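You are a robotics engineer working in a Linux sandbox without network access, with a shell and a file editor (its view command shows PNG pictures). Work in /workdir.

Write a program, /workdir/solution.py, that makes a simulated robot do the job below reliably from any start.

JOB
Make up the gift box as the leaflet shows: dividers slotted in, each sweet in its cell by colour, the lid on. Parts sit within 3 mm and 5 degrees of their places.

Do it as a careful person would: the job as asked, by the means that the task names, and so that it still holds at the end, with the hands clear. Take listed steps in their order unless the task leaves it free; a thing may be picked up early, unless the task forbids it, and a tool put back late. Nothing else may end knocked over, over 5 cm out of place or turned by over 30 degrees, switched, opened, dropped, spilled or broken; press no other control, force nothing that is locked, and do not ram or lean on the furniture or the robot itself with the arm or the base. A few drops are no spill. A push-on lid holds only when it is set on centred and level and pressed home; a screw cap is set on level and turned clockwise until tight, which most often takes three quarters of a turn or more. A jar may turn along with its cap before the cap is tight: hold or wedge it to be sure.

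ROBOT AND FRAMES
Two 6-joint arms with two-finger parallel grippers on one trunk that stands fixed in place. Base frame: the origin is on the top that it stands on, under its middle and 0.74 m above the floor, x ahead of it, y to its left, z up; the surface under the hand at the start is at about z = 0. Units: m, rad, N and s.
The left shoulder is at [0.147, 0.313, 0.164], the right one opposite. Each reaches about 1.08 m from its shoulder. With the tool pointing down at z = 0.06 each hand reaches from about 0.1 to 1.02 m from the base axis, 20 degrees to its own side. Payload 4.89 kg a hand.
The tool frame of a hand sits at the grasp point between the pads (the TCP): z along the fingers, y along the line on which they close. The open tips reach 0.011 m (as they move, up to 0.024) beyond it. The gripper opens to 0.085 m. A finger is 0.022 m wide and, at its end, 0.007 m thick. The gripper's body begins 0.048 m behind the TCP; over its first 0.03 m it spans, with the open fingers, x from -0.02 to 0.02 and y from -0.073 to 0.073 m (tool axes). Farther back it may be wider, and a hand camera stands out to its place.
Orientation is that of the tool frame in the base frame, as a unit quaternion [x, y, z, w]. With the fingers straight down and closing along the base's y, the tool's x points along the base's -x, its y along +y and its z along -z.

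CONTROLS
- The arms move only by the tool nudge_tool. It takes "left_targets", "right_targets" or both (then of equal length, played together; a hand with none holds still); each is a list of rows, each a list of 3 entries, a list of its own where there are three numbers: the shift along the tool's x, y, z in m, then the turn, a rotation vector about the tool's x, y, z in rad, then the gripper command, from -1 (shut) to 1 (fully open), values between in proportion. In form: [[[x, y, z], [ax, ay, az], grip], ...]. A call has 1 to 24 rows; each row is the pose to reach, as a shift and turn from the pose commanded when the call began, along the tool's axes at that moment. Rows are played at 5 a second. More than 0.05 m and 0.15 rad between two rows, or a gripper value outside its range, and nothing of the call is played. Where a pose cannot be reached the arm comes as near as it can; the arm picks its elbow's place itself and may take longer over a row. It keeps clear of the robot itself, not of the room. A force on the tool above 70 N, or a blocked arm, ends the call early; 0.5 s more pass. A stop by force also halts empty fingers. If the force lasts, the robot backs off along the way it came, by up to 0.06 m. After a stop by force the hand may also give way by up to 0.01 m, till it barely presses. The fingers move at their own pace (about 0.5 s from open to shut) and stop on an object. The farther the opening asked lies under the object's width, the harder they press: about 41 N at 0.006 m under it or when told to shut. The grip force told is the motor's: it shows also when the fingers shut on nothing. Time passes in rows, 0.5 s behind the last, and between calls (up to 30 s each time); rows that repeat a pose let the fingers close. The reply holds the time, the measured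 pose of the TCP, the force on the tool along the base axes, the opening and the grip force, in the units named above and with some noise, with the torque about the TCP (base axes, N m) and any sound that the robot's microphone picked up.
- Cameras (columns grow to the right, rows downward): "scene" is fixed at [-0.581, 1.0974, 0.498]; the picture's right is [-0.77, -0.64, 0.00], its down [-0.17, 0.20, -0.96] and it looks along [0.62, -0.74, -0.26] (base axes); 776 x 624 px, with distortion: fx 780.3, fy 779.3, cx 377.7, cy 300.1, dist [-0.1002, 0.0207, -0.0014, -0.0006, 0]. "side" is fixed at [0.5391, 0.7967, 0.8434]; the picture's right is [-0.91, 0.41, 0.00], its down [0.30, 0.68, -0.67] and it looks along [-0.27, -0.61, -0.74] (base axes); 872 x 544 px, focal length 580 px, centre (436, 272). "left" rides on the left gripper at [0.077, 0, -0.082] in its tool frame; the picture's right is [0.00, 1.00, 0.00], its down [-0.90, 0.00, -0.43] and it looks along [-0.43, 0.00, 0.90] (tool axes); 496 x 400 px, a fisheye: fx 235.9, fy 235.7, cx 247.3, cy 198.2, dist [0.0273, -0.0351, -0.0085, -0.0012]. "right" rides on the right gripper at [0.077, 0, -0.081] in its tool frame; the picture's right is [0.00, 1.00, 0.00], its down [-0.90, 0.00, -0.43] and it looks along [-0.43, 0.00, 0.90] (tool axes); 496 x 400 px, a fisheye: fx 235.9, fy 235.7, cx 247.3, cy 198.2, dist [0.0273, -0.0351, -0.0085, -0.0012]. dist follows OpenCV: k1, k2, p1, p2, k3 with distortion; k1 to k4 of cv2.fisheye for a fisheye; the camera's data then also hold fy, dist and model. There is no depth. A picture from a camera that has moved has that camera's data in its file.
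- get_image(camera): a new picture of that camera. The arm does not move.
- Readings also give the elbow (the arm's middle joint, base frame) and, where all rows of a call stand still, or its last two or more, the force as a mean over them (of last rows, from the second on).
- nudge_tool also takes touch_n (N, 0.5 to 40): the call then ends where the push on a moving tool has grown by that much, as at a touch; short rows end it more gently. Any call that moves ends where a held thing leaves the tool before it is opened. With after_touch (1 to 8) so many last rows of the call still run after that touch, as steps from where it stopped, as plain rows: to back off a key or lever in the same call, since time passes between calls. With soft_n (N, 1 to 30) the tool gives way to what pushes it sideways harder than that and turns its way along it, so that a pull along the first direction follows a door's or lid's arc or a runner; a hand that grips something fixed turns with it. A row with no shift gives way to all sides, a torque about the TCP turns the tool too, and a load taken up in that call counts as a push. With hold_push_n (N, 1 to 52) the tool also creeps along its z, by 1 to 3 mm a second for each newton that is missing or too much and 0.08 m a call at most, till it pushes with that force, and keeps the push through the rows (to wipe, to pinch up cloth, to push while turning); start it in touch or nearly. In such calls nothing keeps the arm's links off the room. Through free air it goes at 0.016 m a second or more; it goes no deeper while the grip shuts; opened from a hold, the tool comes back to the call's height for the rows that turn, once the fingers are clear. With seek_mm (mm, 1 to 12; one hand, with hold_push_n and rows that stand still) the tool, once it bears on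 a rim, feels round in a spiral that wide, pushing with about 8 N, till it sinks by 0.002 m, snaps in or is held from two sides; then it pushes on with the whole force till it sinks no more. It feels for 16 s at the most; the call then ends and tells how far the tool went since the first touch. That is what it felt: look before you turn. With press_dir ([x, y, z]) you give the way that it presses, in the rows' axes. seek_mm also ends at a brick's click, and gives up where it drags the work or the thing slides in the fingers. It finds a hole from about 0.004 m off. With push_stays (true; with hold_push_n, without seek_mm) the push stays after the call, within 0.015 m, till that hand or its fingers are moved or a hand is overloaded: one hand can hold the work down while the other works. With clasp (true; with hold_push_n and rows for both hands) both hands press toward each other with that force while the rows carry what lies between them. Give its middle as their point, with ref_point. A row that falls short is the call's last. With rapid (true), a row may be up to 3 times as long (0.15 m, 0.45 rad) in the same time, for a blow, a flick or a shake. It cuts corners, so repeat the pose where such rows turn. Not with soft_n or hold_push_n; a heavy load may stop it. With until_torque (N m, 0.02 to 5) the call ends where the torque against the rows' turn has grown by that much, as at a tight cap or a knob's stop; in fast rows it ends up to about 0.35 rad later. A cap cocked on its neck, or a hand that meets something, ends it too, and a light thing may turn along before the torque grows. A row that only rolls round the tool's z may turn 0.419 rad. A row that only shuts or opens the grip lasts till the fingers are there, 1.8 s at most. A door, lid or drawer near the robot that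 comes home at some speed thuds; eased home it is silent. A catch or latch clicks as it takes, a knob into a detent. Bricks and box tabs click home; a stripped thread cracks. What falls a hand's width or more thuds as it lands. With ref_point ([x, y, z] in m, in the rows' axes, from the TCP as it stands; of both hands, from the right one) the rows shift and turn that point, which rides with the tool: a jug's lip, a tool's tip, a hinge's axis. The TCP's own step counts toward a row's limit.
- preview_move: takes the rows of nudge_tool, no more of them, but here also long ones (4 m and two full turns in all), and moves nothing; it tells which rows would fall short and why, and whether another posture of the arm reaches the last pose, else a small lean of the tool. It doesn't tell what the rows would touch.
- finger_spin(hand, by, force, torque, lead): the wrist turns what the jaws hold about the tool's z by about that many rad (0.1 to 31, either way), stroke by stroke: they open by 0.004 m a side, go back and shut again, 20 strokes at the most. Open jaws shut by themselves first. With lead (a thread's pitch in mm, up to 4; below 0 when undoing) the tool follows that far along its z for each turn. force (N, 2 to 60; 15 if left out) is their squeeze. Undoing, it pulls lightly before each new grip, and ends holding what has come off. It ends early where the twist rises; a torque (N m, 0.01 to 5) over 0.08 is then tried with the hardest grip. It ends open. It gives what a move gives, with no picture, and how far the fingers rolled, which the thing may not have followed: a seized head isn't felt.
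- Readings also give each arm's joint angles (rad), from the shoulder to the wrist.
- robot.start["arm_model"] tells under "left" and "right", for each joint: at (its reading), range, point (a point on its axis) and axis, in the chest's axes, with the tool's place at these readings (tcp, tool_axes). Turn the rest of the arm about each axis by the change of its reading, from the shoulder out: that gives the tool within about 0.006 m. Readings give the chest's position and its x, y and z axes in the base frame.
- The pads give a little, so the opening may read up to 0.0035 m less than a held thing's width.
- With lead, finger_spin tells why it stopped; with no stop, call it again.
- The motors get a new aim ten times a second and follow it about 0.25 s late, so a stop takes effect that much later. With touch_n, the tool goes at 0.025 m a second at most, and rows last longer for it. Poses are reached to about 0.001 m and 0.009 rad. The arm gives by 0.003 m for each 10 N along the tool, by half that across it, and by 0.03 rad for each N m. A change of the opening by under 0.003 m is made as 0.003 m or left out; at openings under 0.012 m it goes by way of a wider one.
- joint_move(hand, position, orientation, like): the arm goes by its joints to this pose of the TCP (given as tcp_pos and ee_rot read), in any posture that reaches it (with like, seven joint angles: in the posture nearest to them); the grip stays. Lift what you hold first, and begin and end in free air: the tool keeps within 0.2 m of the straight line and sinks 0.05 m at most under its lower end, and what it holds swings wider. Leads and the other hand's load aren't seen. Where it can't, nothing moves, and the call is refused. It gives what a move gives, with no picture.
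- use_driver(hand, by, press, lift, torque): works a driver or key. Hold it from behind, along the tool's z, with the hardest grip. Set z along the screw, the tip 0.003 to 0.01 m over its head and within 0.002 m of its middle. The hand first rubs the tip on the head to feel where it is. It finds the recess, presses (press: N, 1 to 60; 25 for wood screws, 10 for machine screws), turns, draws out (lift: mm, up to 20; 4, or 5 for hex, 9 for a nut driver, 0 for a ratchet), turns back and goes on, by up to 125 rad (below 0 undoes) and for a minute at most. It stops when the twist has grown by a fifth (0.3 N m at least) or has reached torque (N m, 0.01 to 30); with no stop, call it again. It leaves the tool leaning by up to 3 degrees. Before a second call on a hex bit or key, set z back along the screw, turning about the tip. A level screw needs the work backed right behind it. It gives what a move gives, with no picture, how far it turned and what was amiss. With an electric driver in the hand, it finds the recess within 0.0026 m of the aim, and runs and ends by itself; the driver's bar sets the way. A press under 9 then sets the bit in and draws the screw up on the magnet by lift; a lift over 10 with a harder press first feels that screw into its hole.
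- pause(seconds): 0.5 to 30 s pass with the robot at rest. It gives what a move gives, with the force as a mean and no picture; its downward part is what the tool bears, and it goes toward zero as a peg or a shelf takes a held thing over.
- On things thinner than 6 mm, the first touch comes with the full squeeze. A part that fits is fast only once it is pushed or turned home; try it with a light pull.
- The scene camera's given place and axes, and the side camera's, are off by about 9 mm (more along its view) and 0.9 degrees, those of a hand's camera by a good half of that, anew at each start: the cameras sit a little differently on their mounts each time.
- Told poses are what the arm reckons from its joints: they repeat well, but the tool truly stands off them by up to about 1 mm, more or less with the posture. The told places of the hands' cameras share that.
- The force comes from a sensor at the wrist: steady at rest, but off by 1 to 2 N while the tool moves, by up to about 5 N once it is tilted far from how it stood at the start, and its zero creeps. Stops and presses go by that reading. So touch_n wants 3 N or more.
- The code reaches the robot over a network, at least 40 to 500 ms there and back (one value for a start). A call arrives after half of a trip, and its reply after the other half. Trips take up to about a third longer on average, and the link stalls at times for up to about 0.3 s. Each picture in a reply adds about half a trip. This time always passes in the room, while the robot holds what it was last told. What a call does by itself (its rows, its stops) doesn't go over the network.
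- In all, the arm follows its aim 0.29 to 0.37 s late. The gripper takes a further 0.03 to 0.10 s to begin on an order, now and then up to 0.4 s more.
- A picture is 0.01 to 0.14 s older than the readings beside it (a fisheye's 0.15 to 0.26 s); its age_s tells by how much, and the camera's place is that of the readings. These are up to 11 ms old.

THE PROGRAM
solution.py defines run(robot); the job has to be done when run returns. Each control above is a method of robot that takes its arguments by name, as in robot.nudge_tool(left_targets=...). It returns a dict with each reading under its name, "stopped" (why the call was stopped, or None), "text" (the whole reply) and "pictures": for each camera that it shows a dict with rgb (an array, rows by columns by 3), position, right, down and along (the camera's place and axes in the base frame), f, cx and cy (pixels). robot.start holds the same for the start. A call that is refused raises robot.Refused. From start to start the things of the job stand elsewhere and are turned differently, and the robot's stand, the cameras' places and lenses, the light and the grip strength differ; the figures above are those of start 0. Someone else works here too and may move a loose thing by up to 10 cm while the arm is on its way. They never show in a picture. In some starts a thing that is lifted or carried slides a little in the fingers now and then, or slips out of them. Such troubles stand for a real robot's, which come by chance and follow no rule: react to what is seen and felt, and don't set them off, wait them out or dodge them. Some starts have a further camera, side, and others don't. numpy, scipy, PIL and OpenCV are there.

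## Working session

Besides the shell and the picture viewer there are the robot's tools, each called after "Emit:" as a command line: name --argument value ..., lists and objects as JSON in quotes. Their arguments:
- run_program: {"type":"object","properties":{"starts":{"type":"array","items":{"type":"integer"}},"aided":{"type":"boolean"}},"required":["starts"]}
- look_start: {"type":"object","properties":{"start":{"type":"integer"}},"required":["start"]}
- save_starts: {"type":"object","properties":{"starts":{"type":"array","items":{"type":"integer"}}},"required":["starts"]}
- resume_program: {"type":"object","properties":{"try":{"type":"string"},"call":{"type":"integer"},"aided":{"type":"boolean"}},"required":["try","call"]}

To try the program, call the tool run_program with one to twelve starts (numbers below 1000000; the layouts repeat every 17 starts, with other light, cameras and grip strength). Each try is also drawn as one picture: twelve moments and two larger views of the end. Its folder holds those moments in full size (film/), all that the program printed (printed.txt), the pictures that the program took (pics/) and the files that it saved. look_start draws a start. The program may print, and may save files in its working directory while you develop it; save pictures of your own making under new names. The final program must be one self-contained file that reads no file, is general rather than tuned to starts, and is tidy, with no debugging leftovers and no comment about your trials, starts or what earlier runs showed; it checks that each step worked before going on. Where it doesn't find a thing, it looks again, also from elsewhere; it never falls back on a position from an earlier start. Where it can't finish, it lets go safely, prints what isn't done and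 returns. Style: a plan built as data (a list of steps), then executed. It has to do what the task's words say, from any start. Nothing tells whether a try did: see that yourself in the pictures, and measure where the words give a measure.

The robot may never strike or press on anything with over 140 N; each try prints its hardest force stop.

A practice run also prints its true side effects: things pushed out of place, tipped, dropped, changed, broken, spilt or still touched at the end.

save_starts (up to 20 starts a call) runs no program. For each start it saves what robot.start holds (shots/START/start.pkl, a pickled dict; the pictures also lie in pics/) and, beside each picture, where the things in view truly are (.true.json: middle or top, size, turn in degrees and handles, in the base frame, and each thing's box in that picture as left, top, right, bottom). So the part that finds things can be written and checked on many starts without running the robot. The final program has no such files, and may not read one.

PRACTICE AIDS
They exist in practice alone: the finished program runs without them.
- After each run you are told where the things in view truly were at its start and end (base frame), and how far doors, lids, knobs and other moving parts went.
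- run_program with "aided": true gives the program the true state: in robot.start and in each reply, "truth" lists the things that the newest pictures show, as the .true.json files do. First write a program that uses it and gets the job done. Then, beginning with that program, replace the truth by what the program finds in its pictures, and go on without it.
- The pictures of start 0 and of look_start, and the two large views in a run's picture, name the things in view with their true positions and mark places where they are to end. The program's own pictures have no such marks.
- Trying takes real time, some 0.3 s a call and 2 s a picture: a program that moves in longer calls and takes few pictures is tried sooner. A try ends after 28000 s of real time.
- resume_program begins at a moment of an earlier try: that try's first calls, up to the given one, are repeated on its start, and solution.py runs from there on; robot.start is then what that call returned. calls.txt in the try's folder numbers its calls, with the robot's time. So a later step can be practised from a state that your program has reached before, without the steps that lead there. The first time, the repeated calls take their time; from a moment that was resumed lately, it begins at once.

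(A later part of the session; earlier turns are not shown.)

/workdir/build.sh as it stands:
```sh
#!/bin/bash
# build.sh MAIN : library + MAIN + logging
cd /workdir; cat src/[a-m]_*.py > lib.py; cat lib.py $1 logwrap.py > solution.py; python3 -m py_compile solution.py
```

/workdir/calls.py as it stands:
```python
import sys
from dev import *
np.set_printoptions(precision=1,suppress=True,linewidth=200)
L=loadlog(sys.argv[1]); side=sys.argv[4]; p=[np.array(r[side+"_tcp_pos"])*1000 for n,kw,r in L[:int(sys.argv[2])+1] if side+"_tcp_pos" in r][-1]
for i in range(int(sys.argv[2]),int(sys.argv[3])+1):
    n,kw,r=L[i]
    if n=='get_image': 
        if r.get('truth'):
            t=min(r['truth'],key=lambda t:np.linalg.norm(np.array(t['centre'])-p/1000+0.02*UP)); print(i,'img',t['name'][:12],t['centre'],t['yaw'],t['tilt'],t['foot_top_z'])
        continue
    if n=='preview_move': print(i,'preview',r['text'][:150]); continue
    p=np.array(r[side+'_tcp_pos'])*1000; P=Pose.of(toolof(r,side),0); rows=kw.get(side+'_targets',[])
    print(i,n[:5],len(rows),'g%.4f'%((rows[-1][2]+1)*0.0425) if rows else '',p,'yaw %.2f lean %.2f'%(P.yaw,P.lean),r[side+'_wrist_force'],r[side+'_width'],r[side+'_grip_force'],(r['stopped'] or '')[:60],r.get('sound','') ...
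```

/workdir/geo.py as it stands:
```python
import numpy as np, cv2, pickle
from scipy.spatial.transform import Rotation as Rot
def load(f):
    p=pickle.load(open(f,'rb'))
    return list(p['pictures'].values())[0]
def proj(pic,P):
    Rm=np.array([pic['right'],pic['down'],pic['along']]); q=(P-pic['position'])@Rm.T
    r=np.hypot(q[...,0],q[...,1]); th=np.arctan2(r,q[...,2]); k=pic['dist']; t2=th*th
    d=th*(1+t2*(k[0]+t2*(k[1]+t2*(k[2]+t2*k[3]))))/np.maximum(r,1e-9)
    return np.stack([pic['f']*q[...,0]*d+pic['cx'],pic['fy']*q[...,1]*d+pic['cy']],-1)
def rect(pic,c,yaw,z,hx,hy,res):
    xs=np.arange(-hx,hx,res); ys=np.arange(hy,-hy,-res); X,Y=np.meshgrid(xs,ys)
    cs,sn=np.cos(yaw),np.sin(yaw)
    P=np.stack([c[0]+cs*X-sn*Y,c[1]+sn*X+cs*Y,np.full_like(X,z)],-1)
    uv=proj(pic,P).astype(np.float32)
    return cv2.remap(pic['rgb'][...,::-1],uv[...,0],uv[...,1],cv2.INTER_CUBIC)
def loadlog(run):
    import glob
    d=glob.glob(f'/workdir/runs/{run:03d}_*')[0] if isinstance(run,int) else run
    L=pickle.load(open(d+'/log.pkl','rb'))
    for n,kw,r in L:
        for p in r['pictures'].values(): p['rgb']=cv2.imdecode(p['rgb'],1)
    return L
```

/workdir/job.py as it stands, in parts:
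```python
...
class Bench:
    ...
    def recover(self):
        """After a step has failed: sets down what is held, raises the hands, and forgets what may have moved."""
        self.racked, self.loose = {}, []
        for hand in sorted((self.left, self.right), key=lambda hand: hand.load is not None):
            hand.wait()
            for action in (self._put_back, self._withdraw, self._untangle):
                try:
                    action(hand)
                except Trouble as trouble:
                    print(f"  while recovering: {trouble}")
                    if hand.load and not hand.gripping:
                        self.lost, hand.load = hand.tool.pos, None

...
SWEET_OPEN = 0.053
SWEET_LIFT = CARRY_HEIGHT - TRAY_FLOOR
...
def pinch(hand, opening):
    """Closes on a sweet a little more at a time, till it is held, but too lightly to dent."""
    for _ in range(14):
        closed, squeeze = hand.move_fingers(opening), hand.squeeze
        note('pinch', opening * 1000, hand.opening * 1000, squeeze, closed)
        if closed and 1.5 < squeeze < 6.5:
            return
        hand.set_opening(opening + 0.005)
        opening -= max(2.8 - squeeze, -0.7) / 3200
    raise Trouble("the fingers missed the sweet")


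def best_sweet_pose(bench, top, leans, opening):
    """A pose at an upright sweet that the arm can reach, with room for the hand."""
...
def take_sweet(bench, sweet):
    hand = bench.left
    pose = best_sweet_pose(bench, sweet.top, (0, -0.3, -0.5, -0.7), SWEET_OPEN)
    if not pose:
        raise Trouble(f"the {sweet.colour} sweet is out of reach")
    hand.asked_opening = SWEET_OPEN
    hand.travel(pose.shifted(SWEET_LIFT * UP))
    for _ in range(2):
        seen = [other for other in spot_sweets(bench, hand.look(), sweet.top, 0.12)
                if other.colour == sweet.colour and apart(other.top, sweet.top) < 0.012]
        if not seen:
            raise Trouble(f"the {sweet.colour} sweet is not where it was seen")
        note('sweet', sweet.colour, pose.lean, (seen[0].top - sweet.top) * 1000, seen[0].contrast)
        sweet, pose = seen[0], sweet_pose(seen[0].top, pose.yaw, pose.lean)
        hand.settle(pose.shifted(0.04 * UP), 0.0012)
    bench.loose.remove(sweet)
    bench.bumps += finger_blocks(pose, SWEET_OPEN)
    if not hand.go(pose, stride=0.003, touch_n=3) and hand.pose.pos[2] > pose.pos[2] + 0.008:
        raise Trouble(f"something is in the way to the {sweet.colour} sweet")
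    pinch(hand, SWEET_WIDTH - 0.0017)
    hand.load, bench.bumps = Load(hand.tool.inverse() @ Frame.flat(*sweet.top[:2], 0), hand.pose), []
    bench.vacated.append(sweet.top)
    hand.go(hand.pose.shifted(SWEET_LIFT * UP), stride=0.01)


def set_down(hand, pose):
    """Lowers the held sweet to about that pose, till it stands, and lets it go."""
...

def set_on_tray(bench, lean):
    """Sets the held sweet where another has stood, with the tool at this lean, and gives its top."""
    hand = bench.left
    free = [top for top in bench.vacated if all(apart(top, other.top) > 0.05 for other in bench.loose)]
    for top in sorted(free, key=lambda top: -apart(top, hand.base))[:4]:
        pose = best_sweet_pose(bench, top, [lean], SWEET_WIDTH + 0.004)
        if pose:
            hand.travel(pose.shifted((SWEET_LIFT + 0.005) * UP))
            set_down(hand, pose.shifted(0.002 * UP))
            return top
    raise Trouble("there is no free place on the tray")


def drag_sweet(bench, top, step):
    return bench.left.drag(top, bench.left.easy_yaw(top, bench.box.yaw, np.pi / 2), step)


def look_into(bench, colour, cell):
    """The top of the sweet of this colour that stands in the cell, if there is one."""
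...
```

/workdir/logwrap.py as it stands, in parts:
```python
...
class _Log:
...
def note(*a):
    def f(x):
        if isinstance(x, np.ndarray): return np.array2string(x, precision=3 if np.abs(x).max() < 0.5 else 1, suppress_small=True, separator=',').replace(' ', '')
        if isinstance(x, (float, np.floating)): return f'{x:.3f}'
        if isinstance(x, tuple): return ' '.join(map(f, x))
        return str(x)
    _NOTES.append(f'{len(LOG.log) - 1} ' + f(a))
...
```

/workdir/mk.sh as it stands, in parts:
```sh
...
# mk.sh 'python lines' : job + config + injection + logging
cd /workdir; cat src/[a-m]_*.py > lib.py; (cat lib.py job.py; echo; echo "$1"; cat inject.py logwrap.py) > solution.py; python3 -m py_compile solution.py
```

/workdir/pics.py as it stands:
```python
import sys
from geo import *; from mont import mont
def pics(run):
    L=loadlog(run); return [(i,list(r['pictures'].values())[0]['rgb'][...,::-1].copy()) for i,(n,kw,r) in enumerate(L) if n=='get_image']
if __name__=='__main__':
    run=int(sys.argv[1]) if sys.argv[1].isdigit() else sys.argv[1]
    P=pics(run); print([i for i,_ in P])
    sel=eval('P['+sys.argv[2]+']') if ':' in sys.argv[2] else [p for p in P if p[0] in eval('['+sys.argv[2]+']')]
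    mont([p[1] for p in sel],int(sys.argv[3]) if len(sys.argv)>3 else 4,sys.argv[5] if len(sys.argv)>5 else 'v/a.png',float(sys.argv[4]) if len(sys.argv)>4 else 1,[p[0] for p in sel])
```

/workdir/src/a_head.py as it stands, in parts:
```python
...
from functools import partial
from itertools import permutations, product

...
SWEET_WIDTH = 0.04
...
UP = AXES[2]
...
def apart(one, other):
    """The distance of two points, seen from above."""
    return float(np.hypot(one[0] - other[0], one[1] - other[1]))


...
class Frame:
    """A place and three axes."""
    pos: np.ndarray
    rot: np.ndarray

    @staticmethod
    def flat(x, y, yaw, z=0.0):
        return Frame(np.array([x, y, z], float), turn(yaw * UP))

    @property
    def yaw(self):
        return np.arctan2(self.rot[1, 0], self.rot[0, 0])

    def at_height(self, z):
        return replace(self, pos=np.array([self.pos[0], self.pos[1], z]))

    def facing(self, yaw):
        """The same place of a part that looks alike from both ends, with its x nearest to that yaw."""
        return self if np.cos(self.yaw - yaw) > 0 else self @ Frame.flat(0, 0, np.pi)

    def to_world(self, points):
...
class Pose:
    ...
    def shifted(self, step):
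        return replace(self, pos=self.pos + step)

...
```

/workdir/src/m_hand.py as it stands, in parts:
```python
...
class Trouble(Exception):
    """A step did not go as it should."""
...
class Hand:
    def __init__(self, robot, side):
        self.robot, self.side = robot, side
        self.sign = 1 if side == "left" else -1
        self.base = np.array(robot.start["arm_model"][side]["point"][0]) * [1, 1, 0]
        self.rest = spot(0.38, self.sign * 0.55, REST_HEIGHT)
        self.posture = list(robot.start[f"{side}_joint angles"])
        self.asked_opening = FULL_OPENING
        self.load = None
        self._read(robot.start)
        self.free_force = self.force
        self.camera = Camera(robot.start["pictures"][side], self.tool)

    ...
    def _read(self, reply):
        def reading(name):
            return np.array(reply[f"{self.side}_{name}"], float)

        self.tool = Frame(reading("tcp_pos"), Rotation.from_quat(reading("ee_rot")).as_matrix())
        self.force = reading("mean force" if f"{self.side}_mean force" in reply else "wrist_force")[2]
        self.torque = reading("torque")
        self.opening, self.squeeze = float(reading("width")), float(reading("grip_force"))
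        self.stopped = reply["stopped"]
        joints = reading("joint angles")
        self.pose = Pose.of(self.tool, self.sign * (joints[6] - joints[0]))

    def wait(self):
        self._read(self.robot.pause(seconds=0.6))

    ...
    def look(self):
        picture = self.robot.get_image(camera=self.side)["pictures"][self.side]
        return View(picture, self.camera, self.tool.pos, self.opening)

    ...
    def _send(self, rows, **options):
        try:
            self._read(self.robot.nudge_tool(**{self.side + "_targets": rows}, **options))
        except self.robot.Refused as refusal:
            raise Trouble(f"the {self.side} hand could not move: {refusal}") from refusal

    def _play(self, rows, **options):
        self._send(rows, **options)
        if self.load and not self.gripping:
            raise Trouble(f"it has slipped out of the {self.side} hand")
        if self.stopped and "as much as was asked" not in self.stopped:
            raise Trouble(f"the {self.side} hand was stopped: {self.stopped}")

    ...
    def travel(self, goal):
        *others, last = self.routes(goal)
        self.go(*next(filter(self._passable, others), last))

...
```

```bash
cd /workdir && echo 2001; python3 calls.py runs/030_start2001 479 504 left | cut -c1-220; echo 2005; python3 calls.py runs/030_start2005 477 485 left| cut -c1-220; echo 2004;  python3 calls.py runs/030_start2004 531 548 left| cut -c1-220;  python3 calls.py runs/030_start2004 618 630 left| cut -c1-220; python3 calls.py runs/030_start2004 732 755 left| cut -c1-220
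```

```text
2001
479 nudge 15 g0.0530 [323.3 214.1  30.9] yaw -0.25 lean 0.00 [0.1, -0.3, -0.3] 0.0531 0.0   []
480 nudge 3 g0.0383 [323.3 214.1  31. ] yaw -0.25 lean 0.00 [0.3, -0.3, 0.0] 0.0384 0.3   []
481 nudge 3 g0.0433 [323.3 214.1  30.9] yaw -0.25 lean 0.00 [-0.1, -0.4, -0.2] 0.0437 0.0   []
482 nudge 3 g0.0375 [323.3 214.1  30.9] yaw -0.25 lean 0.00 [0.3, -0.2, -0.2] 0.0384 1.7   []
483 nudge 7 g0.0375 [323.4 214.1  88.2] yaw -0.25 lean 0.00 [0.3, 0.0, -1.5] 0.0384 1.2   []
484 preview every row is in reach
485 preview every row is in reach
486 nudge 20 g0.0375 [ 275.9 -120.4   88.3] yaw -0.96 lean -0.00 [-0.2, 0.6, -1.1] 0.0384 1.6   []
488 nudge 4 g0.0375 [ 275.5 -118.9   63.9] yaw -0.96 lean -0.00 [0.3, -0.1, -0.5] 0.0384 1.7   []
489 pause 0  [ 275.5 -119.    63.9] yaw -0.96 lean -0.00 [0.2, -0.1, -0.5] 0.0384 1.8   []
490 nudge 11 g0.0375 [ 275.4 -119.    44.8] yaw -0.97 lean -0.00 [0.0, -0.2, 0.0] 0.0384 1.9   []
491 nudge 3 g0.0375 [ 275.4 -119.    44.8] yaw -0.97 lean -0.00 [0.1, -0.1, -0.1] 0.0384 1.1   []
492 nudge 3 g0.0375 [ 275.4 -119.    43.7] yaw -0.97 lean -0.00 [0.0, -0.1, -0.3] 0.0384 1.7   []
493 nudge 3 g0.0375 [ 275.2 -118.9   41.9] yaw -0.97 lean -0.00 [-0.1, -0.1, -0.2] 0.0384 1.9   []
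494 nudge 3 g0.0375 [ 275.4 -118.9   40.7] yaw -0.97 lean -0.00 [0.7, -0.2, -0.3] 0.0384 2.1   []
495 nudge 3 g0.0375 [ 275.3 -119.    39.4] yaw -0.97 lean -0.00 [0.7, -0.4, -0.4] 0.0384 1.9   []
496 nudge 3 g0.0375 [ 275.4 -119.    38.4] yaw -0.97 lean -0.00 [0.2, -0.5, -0.6] 0.0384 0.4   []
497 pause 0  [ 275.4 -119.    38.4] yaw -0.97 lean -0.00 [0.3, -0.3, -0.4] 0.0384 1.0   []
498 preview every row is in reach
499 pause 0  [ 275.4 -119.    38.4] yaw -0.97 lean -0.00 [0.3, -0.4, -0.6] 0.0384 1.9   []
500 nudge 8 g0.0375 [ 275.3 -118.8   78.8] yaw -0.97 lean 0.00 [-0.1, 0.1, -1.3] 0.0384 1.5   []
501 preview every row is in reach
502 preview every row is in reach
503 nudge 20 g0.0375 [322.5 213.5  91.2] yaw -0.25 lean 0.01 [0.1, -0.6, -1.2] 0.0384 1.5   []
504 pause 0  [322.6 213.5  91.2] yaw -0.25 lean 0.01 [-0.1, -0.6, -1.1] 0.0384 1.8   []
2005
477 nudge 15 g0.0530 [281.9 410.3  32.6] yaw -0.04 lean -0.30 [-0.9, -0.1, 0.2] 0.0532 0.2   []
478 nudge 3 g0.0383 [281.9 410.3  32.7] yaw -0.04 lean -0.30 [-0.8, -0.1, 0.9] 0.0396 2.3   []
479 nudge 7 g0.0383 [281.5 410.6  89.3] yaw -0.04 lean -0.30 [-0.5, -0.3, -0.3] 0.0379 0.1 stopped in row 7 (left hand): the held thing left the tool;   []
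480 pause 0  [281.5 410.6  89.3] yaw -0.04 lean -0.30 [-0.7, -0.6, -0.3] 0.0379 0.0   []
481 preview every row is in reach
482 pause 0  [281.5 410.6  89.3] yaw -0.04 lean -0.30 [-0.5, -0.5, -0.4] 0.0379 0.1   []
483 nudge 7 g0.0383 [292.8 410.  127.2] yaw -0.04 lean -0.30 [-0.8, -0.6, -0.9] 0.0379 0.1   []
484 nudge 2 g0.0383 [293.  410.  140.1] yaw -0.04 lean -0.30 [-0.3, 0.2, -0.6] 0.0379 0.1   []
485 preview every row is in reach
2004
531 nudge 15 g0.0530 [365.3 255.1  31.5] yaw -0.10 lean -0.00 [0.2, -1.1, 0.3] 0.0529 0.1   []
532 nudge 3 g0.0383 [365.2 255.2  31.5] yaw -0.10 lean 0.00 [-0.1, -0.7, 0.3] 0.0389 0.1   []
533 nudge 3 g0.0433 [365.2 255.2  31.4] yaw -0.10 lean 0.00 [-0.2, -0.7, 0.3] 0.0435 0.1   []
534 nudge 3 g0.0375 [365.2 255.2  31.4] yaw -0.10 lean 0.00 [-0.1, -0.8, 0.4] 0.0389 1.6   []
535 nudge 7 g0.0375 [364.9 255.1  88.4] yaw -0.10 lean 0.00 [-0.3, -0.7, -1.1] 0.0389 1.3   []
536 preview every row is in reach
537 preview every row is in reach
538 nudge 18 g0.0375 [330.4   6.2  88. ] yaw -0.82 lean 0.00 [-0.5, -0.5, -1.2] 0.0389 1.4   []
540 nudge 4 g0.0375 [330.9   6.1  63.2] yaw -0.82 lean 0.00 [-0.2, -1.0, -0.5] 0.0389 0.3   []
541 pause 0  [330.8   6.1  63.3] yaw -0.82 lean 0.00 [0.0, -0.7, -0.6] 0.0389 1.1   []
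542 preview every row is in reach
543 pause 0  [330.8   6.1  63.2] yaw -0.82 lean 0.00 [-0.2, -1.1, -0.7] 0.0389 1.4   []
544 nudge 8 g0.0375 [330.3   6.5 103.9] yaw -0.82 lean 0.00 [-0.1, -1.2, -0.7] 0.0389 1.4   []
545 preview every row is in reach
546 preview every row is in reach
547 nudge 18 g0.0375 [364.5 254.6  93.3] yaw -0.10 lean 0.00 [-0.7, -1.0, -0.3] 0.0389 1.3   []
548 pause 0  [364.5 254.5  93.3] yaw -0.10 lean 0.00 [-0.5, -0.9, -0.2] 0.0389 1.1   []
618 nudge 15 g0.0530 [293.6 324.3  31.5] yaw -0.39 lean -0.31 [0.9, -1.8, 0.6] 0.0529 0.2   []
619 nudge 3 g0.0383 [293.6 324.2  31.5] yaw -0.39 lean -0.31 [0.7, -1.9, 0.7] 0.0389 0.1   []
620 nudge 3 g0.0433 [293.6 324.3  31.5] yaw -0.39 lean -0.31 [0.7, -1.8, 0.2] 0.044 0.0   []
621 nudge 3 g0.0375 [293.6 324.3  31.5] yaw -0.39 lean -0.31 [0.8, -1.6, 0.4] 0.0383 1.7   []
622 nudge 7 g0.0375 [293.4 324.4  88.6] yaw -0.39 lean -0.31 [1.0, -1.2, -0.7] 0.0383 0.1   []
623 pause 0  [293.4 324.5  88.6] yaw -0.39 lean -0.31 [1.0, -1.2, -0.7] 0.0383 0.9   []
624 preview every row is in reach
625 pause 0  [293.4 324.5  88.6] yaw -0.39 lean -0.31 [1.0, -1.3, -0.8] 0.0383 1.0   []
626 nudge 8 g0.0375 [292.9 324.4 128.4] yaw -0.39 lean -0.31 [0.9, -2.0, -0.9] 0.0383 0.9   []
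627 preview every row is in reach
628 nudge 3 g0.0375 [293.8 324.1  92.4] yaw -0.38 lean -0.30 [0.6, -1.4, -0.4] 0.0383 1.0   []
629 pause 0  [293.8 324.1  92.5] yaw -0.38 lean -0.30 [0.6, -1.8, -0.5] 0.0383 1.5   []
630 nudge 3 g0.0375 [293.9 324.2  90.2] yaw -0.38 lean -0.30 [0.6, -1.4, -0.5] 0.0383 1.4   []
732 nudge 15 g0.0530 [366.7 254.6  31.7] yaw -0.10 lean 0.00 [0.1, -1.4, 0.4] 0.0532 0.1   []
733 nudge 3 g0.0383 [366.7 254.6  31.8] yaw -0.10 lean 0.00 [0.2, -1.7, 0.5] 0.0392 1.6   []
734 nudge 7 g0.0383 [366.2 254.6  88.4] yaw -0.10 lean 0.00 [0.7, -1.1, -0.4] 0.0392 1.1   []
735 preview every row is in reach
736 preview every row is in reach
737 nudge 20 g0.0383 [382.4 -72.8  87.8] yaw -0.82 lean -0.01 [-0.1, -1.3, -0.2] 0.0389 1.5   []
739 nudge 4 g0.0383 [380.9 -71.6  63.9] yaw -0.82 lean 0.00 [0.3, -1.5, 0.4] 0.0389 0.9   []
740 pause 0  [380.9 -71.6  64. ] yaw -0.82 lean 0.00 [0.1, -1.3, 0.4] 0.0389 1.3   []
741 nudge 11 g0.0383 [381.1 -72.   44.1] yaw -0.82 lean 0.00 [0.7, -1.3, 0.1] 0.0389 1.5   []
742 nudge 3 g0.0383 [381.1 -72.   44.3] yaw -0.82 lean 0.00 [0.7, -1.1, 0.3] 0.0389 1.4   []
743 nudge 3 g0.0383 [381.1 -72.   43. ] yaw -0.82 lean 0.00 [0.4, -1.1, 0.6] 0.0389 1.3   []
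744 nudge 3 g0.0383 [381.  -72.1  41.8] yaw -0.82 lean 0.00 [0.1, -1.4, 0.2] 0.0389 0.9   []
745 nudge 3 g0.0383 [381.  -72.1  40.7] yaw -0.82 lean 0.00 [0.6, -1.0, 0.0] 0.0389 1.7   []
746 nudge 3 g0.0383 [381.2 -71.9  39.4] yaw -0.82 lean 0.00 [0.2, -1.5, -0.7] 0.0389 0.7   []
747 nudge 3 g0.0383 [381.  -72.1  38.4] yaw -0.82 lean 0.00 [0.1, -0.8, -0.7] 0.0389 0.3   []
748 pause 0  [381.  -72.2  38.4] yaw -0.82 lean 0.00 [0.3, -1.1, -0.8] 0.0389 0.3   []
749 preview every row is in reach
750 pause 0  [381.  -72.2  38.4] yaw -0.82 lean 0.00 [0.3, -0.9, -0.7] 0.0389 1.2   []
751 nudge 8 g0.0383 [382.  -72.4  78.2] yaw -0.82 lean 0.00 [0.5, -1.2, -1.0] 0.0389 1.5   []
752 preview every row is in reach
753 preview every row is in reach
754 nudge 20 g0.0383 [365.9 254.7  92.8] yaw -0.10 lean 0.00 [0.3, -1.5, -0.7] 0.0389 1.1   []
755 pause 0  [365.9 254.7  92.7] yaw -0.10 lean 0.00 [0.2, -1.3, -0.7] 0.0389 1.1   []
```

```bash
cd /workdir && cat > t5.py <<'EOF'
import pickle,glob,numpy as np
rows=[]
for run in sorted(glob.glob('runs/02[1-5]_start*')+glob.glob('runs/03*_start*')):
    try: L=pickle.load(open(run+'/log.pkl','rb'))
    except: continue
    cur=None;seq=[]
    def flush():
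        if len(seq)>=8: f=np.array([s[0] for s in seq]); rows.append((run,seq[0][2],f[0],f[1:].mean(),f[1:].std(),f[1:].min(),f.max(),np.mean([s[1] for s in seq])*1000-cur*1000))
    for i,(n,kw,r) in enumerate(L):
        if 'left_targets' in kw and n=='nudge_tool':
            g=round((kw['left_targets'][-1][2]+1)*0.0425,5)
            if g!=cur: flush(); seq=[]; cur=g
            if 0.034<g<0.0402: seq.append((r['left_grip_force'],r['left_width'],i))
    flush()
A=np.array([r[2:] for r in rows]); print(len(A))
for lo,hi in ((0,1),(1,1.5),(1.5,2),(2,2.5),(2.5,3),(3,4),(4,5),(5,7),(7,50)):
    m=(A[:,1]>=lo)&(A[:,1]<hi)
    if m.any(): print(lo,hi,m.sum(),'first-mean %.2f sd %.2f'%((A[m,0]-A[m,1]).mean(),(A[m,0]-A[m,1]).std()),'sd %.2f'%A[m,2].mean(),'min %.1f max %.1f'%(A[m,3].min(),A[m,4].max()),'d %.2f+-%.2f'%(A[m,5].mean(),A[m,5].std()))
EOF
python3 t5.py
```

```text
141
0 1 2 first-mean 0.73 sd 0.13 sd 0.39 min 0.1 max 1.7 d 1.14+-0.30
1 1.5 3 first-mean 0.55 sd 0.12 sd 0.33 min 0.3 max 2.2 d 0.97+-0.33
1.5 2 40 first-mean 0.14 sd 0.26 sd 0.30 min 0.4 max 3.0 d 1.06+-0.26
2 2.5 31 first-mean 0.07 sd 0.27 sd 0.28 min 1.2 max 3.2 d 1.33+-0.34
2.5 3 28 first-mean -0.01 sd 0.31 sd 0.30 min 1.7 max 3.8 d 1.48+-0.30
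3 4 22 first-mean 0.05 sd 0.31 sd 0.29 min 2.3 max 4.4 d 1.45+-0.28
4 5 10 first-mean -0.16 sd 0.35 sd 0.31 min 3.4 max 5.4 d 1.80+-0.23
5 7 5 first-mean 0.01 sd 0.17 sd 0.31 min 4.6 max 6.3 d 1.96+-0.21
```

View /workdir/runs/030_start2004/film.png

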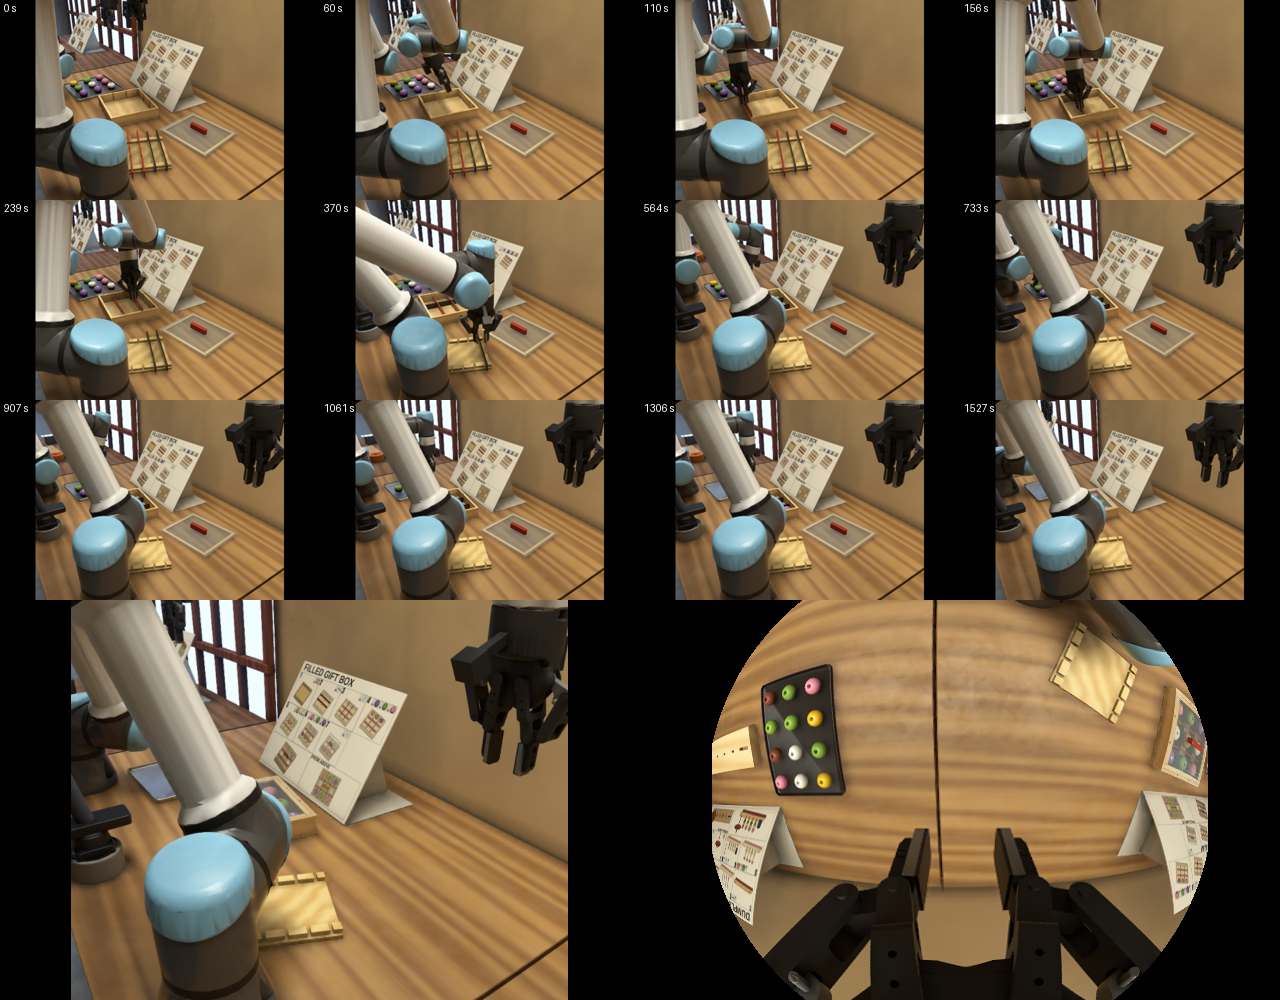

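```bash
cd /workdir && python3 - <<'EOF'
s=open('src/m_hand.py').read()
s=s.replace('''    @property
    def gripping(self):
        return self.squeeze > 0.5 and self.opening > 0.002
''','''    def grips(self):
        """Whether the fingers press on something. A light squeeze reads noisily, so a low one is read again."""
        for _ in range(2):
            if self.squeeze < 0.6:
                self.wait()
        return self.squeeze >= 0.6 and self.opening > 0.002
''')
s=s.replace('''        self.stopped = reply["stopped"]
''','')
s=s.replace('''            self._read(self.robot.nudge_tool(**{self.side + "_targets": rows}, **options))
        except self.robot.Refused as refusal:
            raise Trouble(f"the {self.side} hand could not move: {refusal}") from refusal
''','''            reply = self.robot.nudge_tool(**{self.side + "_targets": rows}, **options)
        except self.robot.Refused as refusal:
            raise Trouble(f"the {self.side} hand could not move: {refusal}") from refusal
        self._read(reply)
        self.stopped = reply["stopped"]
''')
s=s.replace('''        self.load = None
        self._read(robot.start)''','''        self.load = None
        self.stopped = None
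        self._read(robot.start)''')
s=s.replace('self.gripping','self.grips()')
open('src/m_hand.py','w').write(s)
s=open('src/a_head.py').read()
s=s.replace("import permutations, product","import combinations, permutations, product"); open('src/a_head.py','w').write(s)
s=open('job.py').read()
s=s.replace('hand.gripping','hand.grips()')
s=s.replace("if closed and 1.5 < squeeze < 6.5:","if closed and 2.1 < squeeze < 6:").replace("max(2.8 - squeeze, -0.7) / 3200","max(3 - squeeze, -0.7) / 3200")
s=s.replace("hand.look(), sweet.top, 0.12)","hand.look(), sweet.top, 0.18)")
s=s.replace("    bench.vacated.append(sweet.top)\n","    bench.vacated = [sweet.top] + [top for top in bench.vacated if apart(top, sweet.top) > 0.02]\n")
old=s[s.index("def set_on_tray("):s.index("def drag_sweet(")]
new='''def set_on_tray(bench, lean):
    """Sets the held sweet down with the tool at this lean, so that it can be taken again from straight above:
    where another one has stood, or else between such places. Gives its top."""
    hand, others = bench.left, [sweet.top for sweet in bench.loose]
    between = [(one + other) / 2 for one, other in combinations(bench.vacated + others, 2) if apart(one, other) < 0.12]
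    for tops in (bench.vacated, between):
        free = [top for top in tops if all(apart(top, other) > 0.049 for other in others)]
        for top in sorted(free, key=lambda top: -apart(top, hand.base))[:4]:
            pose = best_sweet_pose(bench, top, [lean], SWEET_WIDTH + 0.004)
            if pose and best_sweet_pose(bench, top, [0], SWEET_OPEN):
                note('on tray', top * 1000, tops is between, pose.angles)
                hand.travel(pose.shifted((SWEET_LIFT + 0.005) * UP))
                set_down(hand, pose.shifted(0.002 * UP))
                return top
    raise Trouble("there is no free place on the tray")


'''
s=s.replace(old,new)
open('job.py','w').write(s)
s=open('inject.py').read().replace('self.gripping','self.grips()'); open('inject.py','w').write(s)
EOF
grep -n "gripping" job.py src/*.py; sed -n '/STEP put the pink/,/STEP put the green/p' runs/030_start2007/notes.txt | head -20; python3 pics.py runs/030_start2007 "405,407,422,436" 4 1; grep -n "" runs/030_start2007/calls.txt | sed -n 412,430p
```

```text
365 STEP put the pink sweet in row 1, cell 1
372 sweet pink 0 [0.,0.8,0.] 1.242
374 sweet pink 0 [-0.218,0.157,0.] 1.179
376 pinch 38.300 39.600 2.500 True
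381 track 0.912 0.865 [-0.102,0.048,0.] -0.003
395 down [-0.021,-0.313,0.] 1.940 0.040 1.600
399 track 0.912 0.844 [0.128,0.002,0.] 0.001
399 in cell pink -1 1 [-0.187,-0.267,0.] 1.331
399 STEP put the green sweet in row 1, cell 2
[7, 9, 11, 13, 15, 19, 21, 23, 25, 27, 30, 33, 38, 40, 56, 68, 101, 106, 109, 124, 135, 169, 174, 176, 191, 205, 238, 252, 291, 296, 299, 314, 328, 365, 369, 372, 374, 381, 399, 406, 408, 465, 468, 471, 478, 480, 512, 514, 565, 568, 571, 578, 580, 612, 614, 668, 671, 674, 681, 683, 715, 717, 768, 771, 774, 781, 783, 814, 816, 866, 869, 872, 879, 881, 913, 915, 966, 969, 972, 979, 981, 1013, 1015, 1066, 1069, 1072, 1079, 1081, 1114, 1116, 1167, 1170, 1173, 1180, 1182, 1215, 1217, 1268, 1271, 1274, 1281, 1283, 1317, 1319]
412:412 671.2 s nudge_tool
413:413 673.0 s nudge_tool
414:414 675.0 s nudge_tool
415:415 677.3 s nudge_tool
416:416 677.6 s preview_move
417:417 679.5 s nudge_tool
418:418 681.4 s nudge_tool
419:419 682.8 s pause
420:420 685.8 s nudge_tool
421:421 687.2 s pause
422:422 687.4 s preview_move
423:423 688.8 s pause
424:424 691.3 s nudge_tool
425:425 691.7 s preview_move
426:426 693.6 s nudge_tool
427:427 695.0 s pause
428:428 696.5 s nudge_tool
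429:429 698.1 s nudge_tool
430:430 699.6 s nudge_toolTraceback (most recent call last):
  File "/workdir/pics.py", line 9, in <module>
    mont([p[1] for p in sel],int(sys.argv[3]) if len(sys.argv)>3 else 4,sys.argv[5] if len(sys.argv)>5 else 'v/a.png',float(sys.argv[4]) if len(sys.argv)>4 else 1,[p[0] for p in sel])
    ~~~~^^^^^^^^^^^^^^^^^^^^^^^^^^^^^^^^^^^^^^^^^^^^^^^^^^^^^^^^^^^^^^^^^^^^^^^^^^^^^^^^^^^^^^^^^^^^^^^^^^^^^^^^^^^^^^^^^^^^^^^^^^^^^^^^^^^^^^^^^^^^^^^^^^^^^^^^^^^^^^^^^^^^^^^^^^^^^^^
  File "/workdir/mont.py", line 4, in mont
    h=max(i.shape[0] for i in ims); w=max(i.shape[1] for i in ims)
ValueError: max() iterable argument is empty
```

```bash
cd /workdir && python3 pics.py runs/030_start2007 "369,372,406,465,468,478" 3 1 >/dev/null; python3 calls.py runs/030_start2007 414 436 left | cut -c1-200
```

```text
414 nudge 3 g0.0371 [289.6 398.2  31.9] yaw -0.10 lean -0.30 [0.9, 0.2, 1.3] 0.0388 3.0   []
415 nudge 7 g0.0371 [288.9 397.9  88.6] yaw -0.10 lean -0.30 [0.7, -0.1, 0.8] 0.0388 3.1   []
416 preview every row is in reach
417 nudge 5 g0.0371 [364.2 324.2  94.1] yaw -0.30 lean -0.30 [0.9, 0.2, 0.8] 0.0388 2.9   []
418 nudge 5 g0.0371 [363.6 324.6  64. ] yaw -0.30 lean -0.30 [0.1, 0.0, 1.4] 0.0388 2.9   []
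419 pause 0  [363.5 324.6  64. ] yaw -0.30 lean -0.30 [-0.1, -0.4, 0.9] 0.0388 2.6   []
420 nudge 11 g0.0371 [363.5 324.6  47.6] yaw -0.31 lean -0.30 [0.9, -0.3, 1.6] 0.0388 3.1 stopped in row 11 (left hand): the force on the tool changed  []
421 pause 0  [363.4 324.6  47.6] yaw -0.31 lean -0.30 [0.9, -0.4, 1.0] 0.0388 2.9   []
422 preview every row is in reach
423 pause 0  [363.4 324.6  47.6] yaw -0.31 lean -0.30 [0.6, -0.3, 0.7] 0.0388 3.4   []
424 nudge 8 g0.0371 [363.2 324.6  87.7] yaw -0.31 lean -0.30 [0.6, -0.1, 0.8] 0.0388 3.3   []
425 preview every row is in reach
426 nudge 5 g0.0371 [289.9 398.   92.8] yaw -0.11 lean -0.30 [0.6, -0.3, 0.8] 0.0388 2.9   []
427 pause 0  [290.1 398.1  92.7] yaw -0.11 lean -0.30 [0.3, 0.1, 0.9] 0.0388 3.2   []
428 nudge 3 g0.0371 [289.9 398.2  91.6] yaw -0.11 lean -0.30 [0.7, -0.1, 1.3] 0.0388 2.5   []
429 nudge 3 g0.0371 [290.  398.   89.3] yaw -0.11 lean -0.30 [0.4, -0.2, 0.9] 0.0388 2.5   []
430 nudge 3 g0.0371 [289.8 398.   87.4] yaw -0.11 lean -0.30 [0.6, -0.4, 0.8] 0.0388 2.9   []
431 nudge 3 g0.0371 [289.8 398.   84.8] yaw -0.11 lean -0.30 [0.3, 0.3, 1.0] 0.0388 2.6   []
432 nudge 3 g0.0371 [290.  398.   82.8] yaw -0.11 lean -0.30 [0.8, 0.1, 1.2] 0.0388 2.6   []
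433 nudge 3 g0.0371 [289.8 398.1  80.7] yaw -0.11 lean -0.30 [0.9, 0.1, 1.2] 0.0388 2.8   []
434 nudge 3 g0.0371 [289.8 398.   78.6] yaw -0.11 lean -0.30 [0.6, -0.1, 0.8] 0.0388 3.0   []
435 nudge 3 g0.0371 [289.7 397.9  76.8] yaw -0.11 lean -0.30 [0.6, 0.0, 1.4] 0.0388 2.7   []
436 nudge 3 g0.0371 [289.7 398.1  75. ] yaw -0.11 lean -0.30 [0.4, -0.4, 0.8] 0.0388 2.6   []
```

View /workdir/v/a.png

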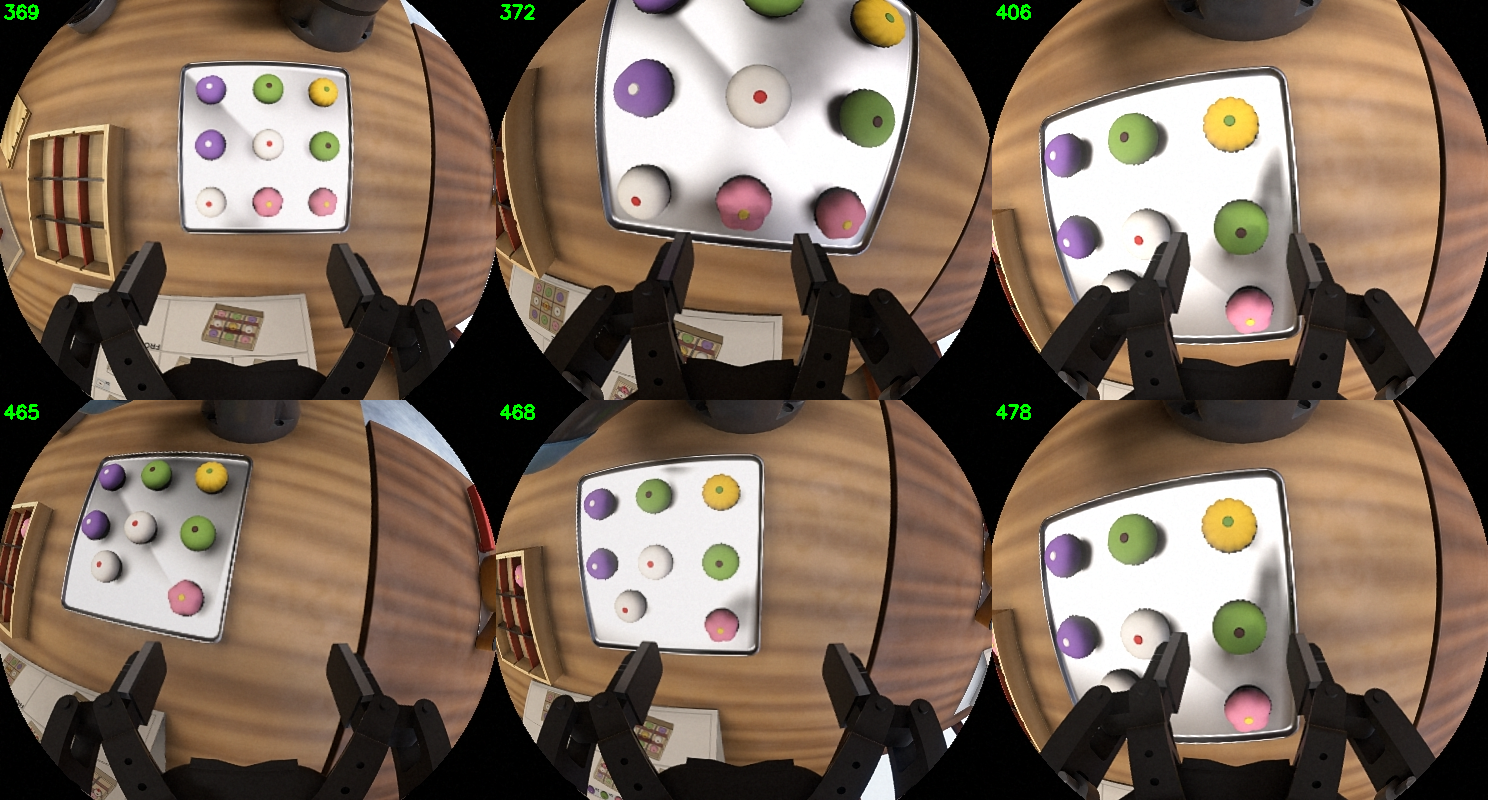

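```bash
cd /workdir && sed -i 's/hand.look(), sweet.top, 0.18)/hand.look(), sweet.top, 0.12)/' job.py && ./build.sh job.py
```

```text
(no output)
```

Emit:
run_program --starts '[2007,2002,2008]'

```text
start 2007: the program ran to its end; ended at 1659 s after 1032 calls; force stops 0; side effects: none; picture: runs/031_start2007/film.png
truly, at the start (base frame, m): wooden gift box middle [0.362, 0.014, 0.023], turned -4.0 degrees; long divider middle [0.156, -0.214, 0.02], turned -127.0 degrees; short divider middle [0.21, -0.254, 0.02], turned -127.0 degrees; long divider middle [0.183, -0.234, 0.02], turned -127.0 degrees; short divider middle [0.238, -0.275, 0.02], turned -127.0 degrees; pink mochi sweet middle [0.36, 0.325, 0.02], turned -89.0 degrees; green mochi sweet middle [0.285, 0.398, 0.02], turned -52.0 degrees; purple mochi sweet middle [0.212, 0.25, 0.02], turned -15.0 degrees; white mochi sweet middle [0.286, 0.324, 0.02], turned 22.0 degrees; yellow mochi sweet middle [0.211, 0.398, 0.02], turned 59.0 degrees; white mochi sweet middle [0.36, 0.251, 0.02], turned 96.0 degrees; purple mochi sweet middle [0.286, 0.25, 0.02], turned 133.0 degrees; green mochi sweet middle [0.212, 0.324, 0.02], turned 170.0 degrees; pink mochi sweet middle [0.359, 0.399, 0.02], turned -153.0 degrees; clear lid middle [0.462, -0.342, 0.016], turned 122.0 degrees; gift box leaflet middle [0.61, 0.184, 0.133], turned -87.0 degrees
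truly, at the end (base frame, m): wooden gift box middle [0.362, 0.01, 0.023], turned -2.0 degrees; long divider middle [0.36, -0.021, 0.018], turned 178.0 degrees; short divider middle [0.397, 0.009, 0.018], turned -93.0 degrees; long divider middle [0.363, 0.041, 0.018], turned 178.0 degrees; short divider middle [0.327, 0.012, 0.018], turned -92.0 degrees; pink mochi sweet middle [0.295, 0.075, 0.022], turned -47.0 degrees; green mochi sweet middle [0.365, 0.072, 0.022], turned -22.0 degrees; purple mochi sweet middle [0.289, -0.048, 0.022], turned -43.0 degrees; white mochi sweet middle [0.432, 0.007, 0.022], turned -61.0 degrees; yellow mochi sweet middle [0.362, 0.009, 0.022], turned -8.0 degrees; white mochi sweet middle [0.292, 0.013, 0.022], turned 49.0 degrees; purple mochi sweet middle [0.434, 0.069, 0.022], turned -174.0 degrees; green mochi sweet middle [0.36, -0.052, 0.022], turned 122.0 degrees; pink mochi sweet middle [0.429, -0.054, 0.022], turned 131.0 degrees; clear lid middle [0.362, 0.01, 0.056], turned 178.0 degrees; sweets tray middle [0.286, 0.324, 0.006], turned -89.0 degrees
slot in the second long divider: it has slipped out of the right hand
put the white sweet in row 2, cell 3: it has slipped out of the left hand
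put the white sweet in row 2, cell 3: the white sweet is not where it was seen
The gift box is made up.

start 2002: the program ran to its end; ended at 1341 s after 816 calls; force stops 0; side effects: none; picture: runs/031_start2002/film.png
truly, at the start (base frame, m): wooden gift box middle [0.363, 0.009, 0.023], turned -91.0 degrees; long divider middle [0.153, -0.254, 0.02], turned -82.0 degrees; short divider middle [0.221, -0.245, 0.02], turned -82.0 degrees; long divider middle [0.187, -0.25, 0.02], turned -82.0 degrees; short divider middle [0.254, -0.24, 0.02], turned -82.0 degrees; pink mochi sweet middle [0.371, 0.257, 0.02], turned -90.0 degrees; green mochi sweet middle [0.298, 0.331, 0.02], turned -53.0 degrees; purple mochi sweet middle [0.223, 0.184, 0.02], turned -16.0 degrees; white mochi sweet middle [0.297, 0.257, 0.02], turned 21.0 degrees; yellow mochi sweet middle [0.224, 0.332, 0.02], turned 58.0 degrees; white mochi sweet middle [0.371, 0.183, 0.02], turned 95.0 degrees; purple mochi sweet middle [0.297, 0.183, 0.02], turned 132.0 degrees; green mochi sweet middle [0.223, 0.258, 0.02], turned 169.0 degrees; pink mochi sweet middle [0.372, 0.331, 0.02], turned -154.0 degrees; clear lid middle [0.45, -0.365, 0.016], turned -47.0 degrees; gift box leaflet middle [0.599, 0.082, 0.133], turned -89.0 degrees
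truly, at the end (base frame, m): wooden gift box middle [0.364, 0.011, 0.023], turned -91.0 degrees; long divider middle [0.333, 0.012, 0.018], turned -91.0 degrees; short divider middle [0.365, 0.046, 0.018], turned 179.0 degrees; long divider middle [0.395, 0.011, 0.018], turned -91.0 degrees; short divider middle [0.363, -0.023, 0.018], turned 179.0 degrees; pink mochi sweet middle [0.427, 0.081, 0.022], turned -47.0 degrees; green mochi sweet middle [0.302, 0.012, 0.022], turned -104.0 degrees; purple mochi sweet middle [0.303, 0.083, 0.022], turned 51.0 degrees; white mochi sweet middle [0.365, 0.081, 0.022], turned 65.0 degrees; yellow mochi sweet middle [0.365, 0.011, 0.022], turned 26.0 degrees; white mochi sweet middle [0.363, -0.059, 0.022], turned 72.0 degrees; purple mochi sweet middle [0.425, -0.06, 0.022], turned 68.0 degrees; green mochi sweet middle [0.426, 0.01, 0.022], turned 155.0 degrees; pink mochi sweet middle [0.301, -0.057, 0.022], turned 157.0 degrees; clear lid middle [0.364, 0.012, 0.056], turned 89.0 degrees; sweets tray middle [0.297, 0.257, 0.006], turned -90.0 degrees
put the purple sweet in row 3, cell 1: the purple sweet is not where it was seen
The gift box is made up.

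start 2008: the program ran to its end; ended at 1268 s after 814 calls; force stops 0; side effects: none; picture: runs/031_start2008/film.png
truly, at the start (base frame, m): wooden gift box middle [0.325, 0.047, 0.023], turned -84.0 degrees; long divider middle [0.062, -0.184, 0.02], turned -77.0 degrees; short divider middle [0.128, -0.169, 0.02], turned -77.0 degrees; long divider middle [0.095, -0.177, 0.02], turned -77.0 degrees; short divider middle [0.161, -0.162, 0.02], turned -77.0 degrees; pink mochi sweet middle [0.392, 0.344, 0.02], turned -90.0 degrees; green mochi sweet middle [0.319, 0.418, 0.02], turned -53.0 degrees; purple mochi sweet middle [0.244, 0.271, 0.02], turned -16.0 degrees; white mochi sweet middle [0.318, 0.344, 0.02], turned 21.0 degrees; yellow mochi sweet middle [0.245, 0.419, 0.02], turned 58.0 degrees; white mochi sweet middle [0.392, 0.27, 0.02], turned 95.0 degrees; purple mochi sweet middle [0.318, 0.27, 0.02], turned 132.0 degrees; green mochi sweet middle [0.244, 0.345, 0.02], turned 169.0 degrees; pink mochi sweet middle [0.393, 0.418, 0.02], turned -154.0 degrees; clear lid middle [0.429, -0.294, 0.016], turned 115.0 degrees; gift box leaflet middle [0.572, 0.163, 0.133], turned -89.0 degrees
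truly, at the end (base frame, m): wooden gift box middle [0.326, 0.049, 0.023], turned -84.0 degrees; long divider middle [0.357, 0.053, 0.018], turned -84.0 degrees; short divider middle [0.322, 0.084, 0.018], turned -174.0 degrees; long divider middle [0.295, 0.046, 0.018], turned -84.0 degrees; short divider middle [0.329, 0.015, 0.018], turned -174.0 degrees; pink mochi sweet middle [0.273, -0.027, 0.022], turned 122.0 degrees; green mochi sweet middle [0.388, 0.056, 0.022], turned -116.0 degrees; purple mochi sweet middle [0.257, 0.111, 0.022], turned -32.0 degrees; white mochi sweet middle [0.333, -0.02, 0.022], turned -24.0 degrees; yellow mochi sweet middle [0.326, 0.049, 0.022], turned 4.0 degrees; white mochi sweet middle [0.318, 0.118, 0.022], turned 143.0 degrees; purple mochi sweet middle [0.396, -0.013, 0.022], turned 103.0 degrees; green mochi sweet middle [0.265, 0.042, 0.022], turned 35.0 degrees; pink mochi sweet middle [0.379, 0.126, 0.022], turned -132.0 degrees; clear lid middle [0.326, 0.049, 0.056], turned -83.0 degrees; sweets tray middle [0.318, 0.344, 0.006], turned -90.0 degrees
put the pink sweet in row 1, cell 1: the pink sweet is not where it was seen
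The gift box is made up.
```

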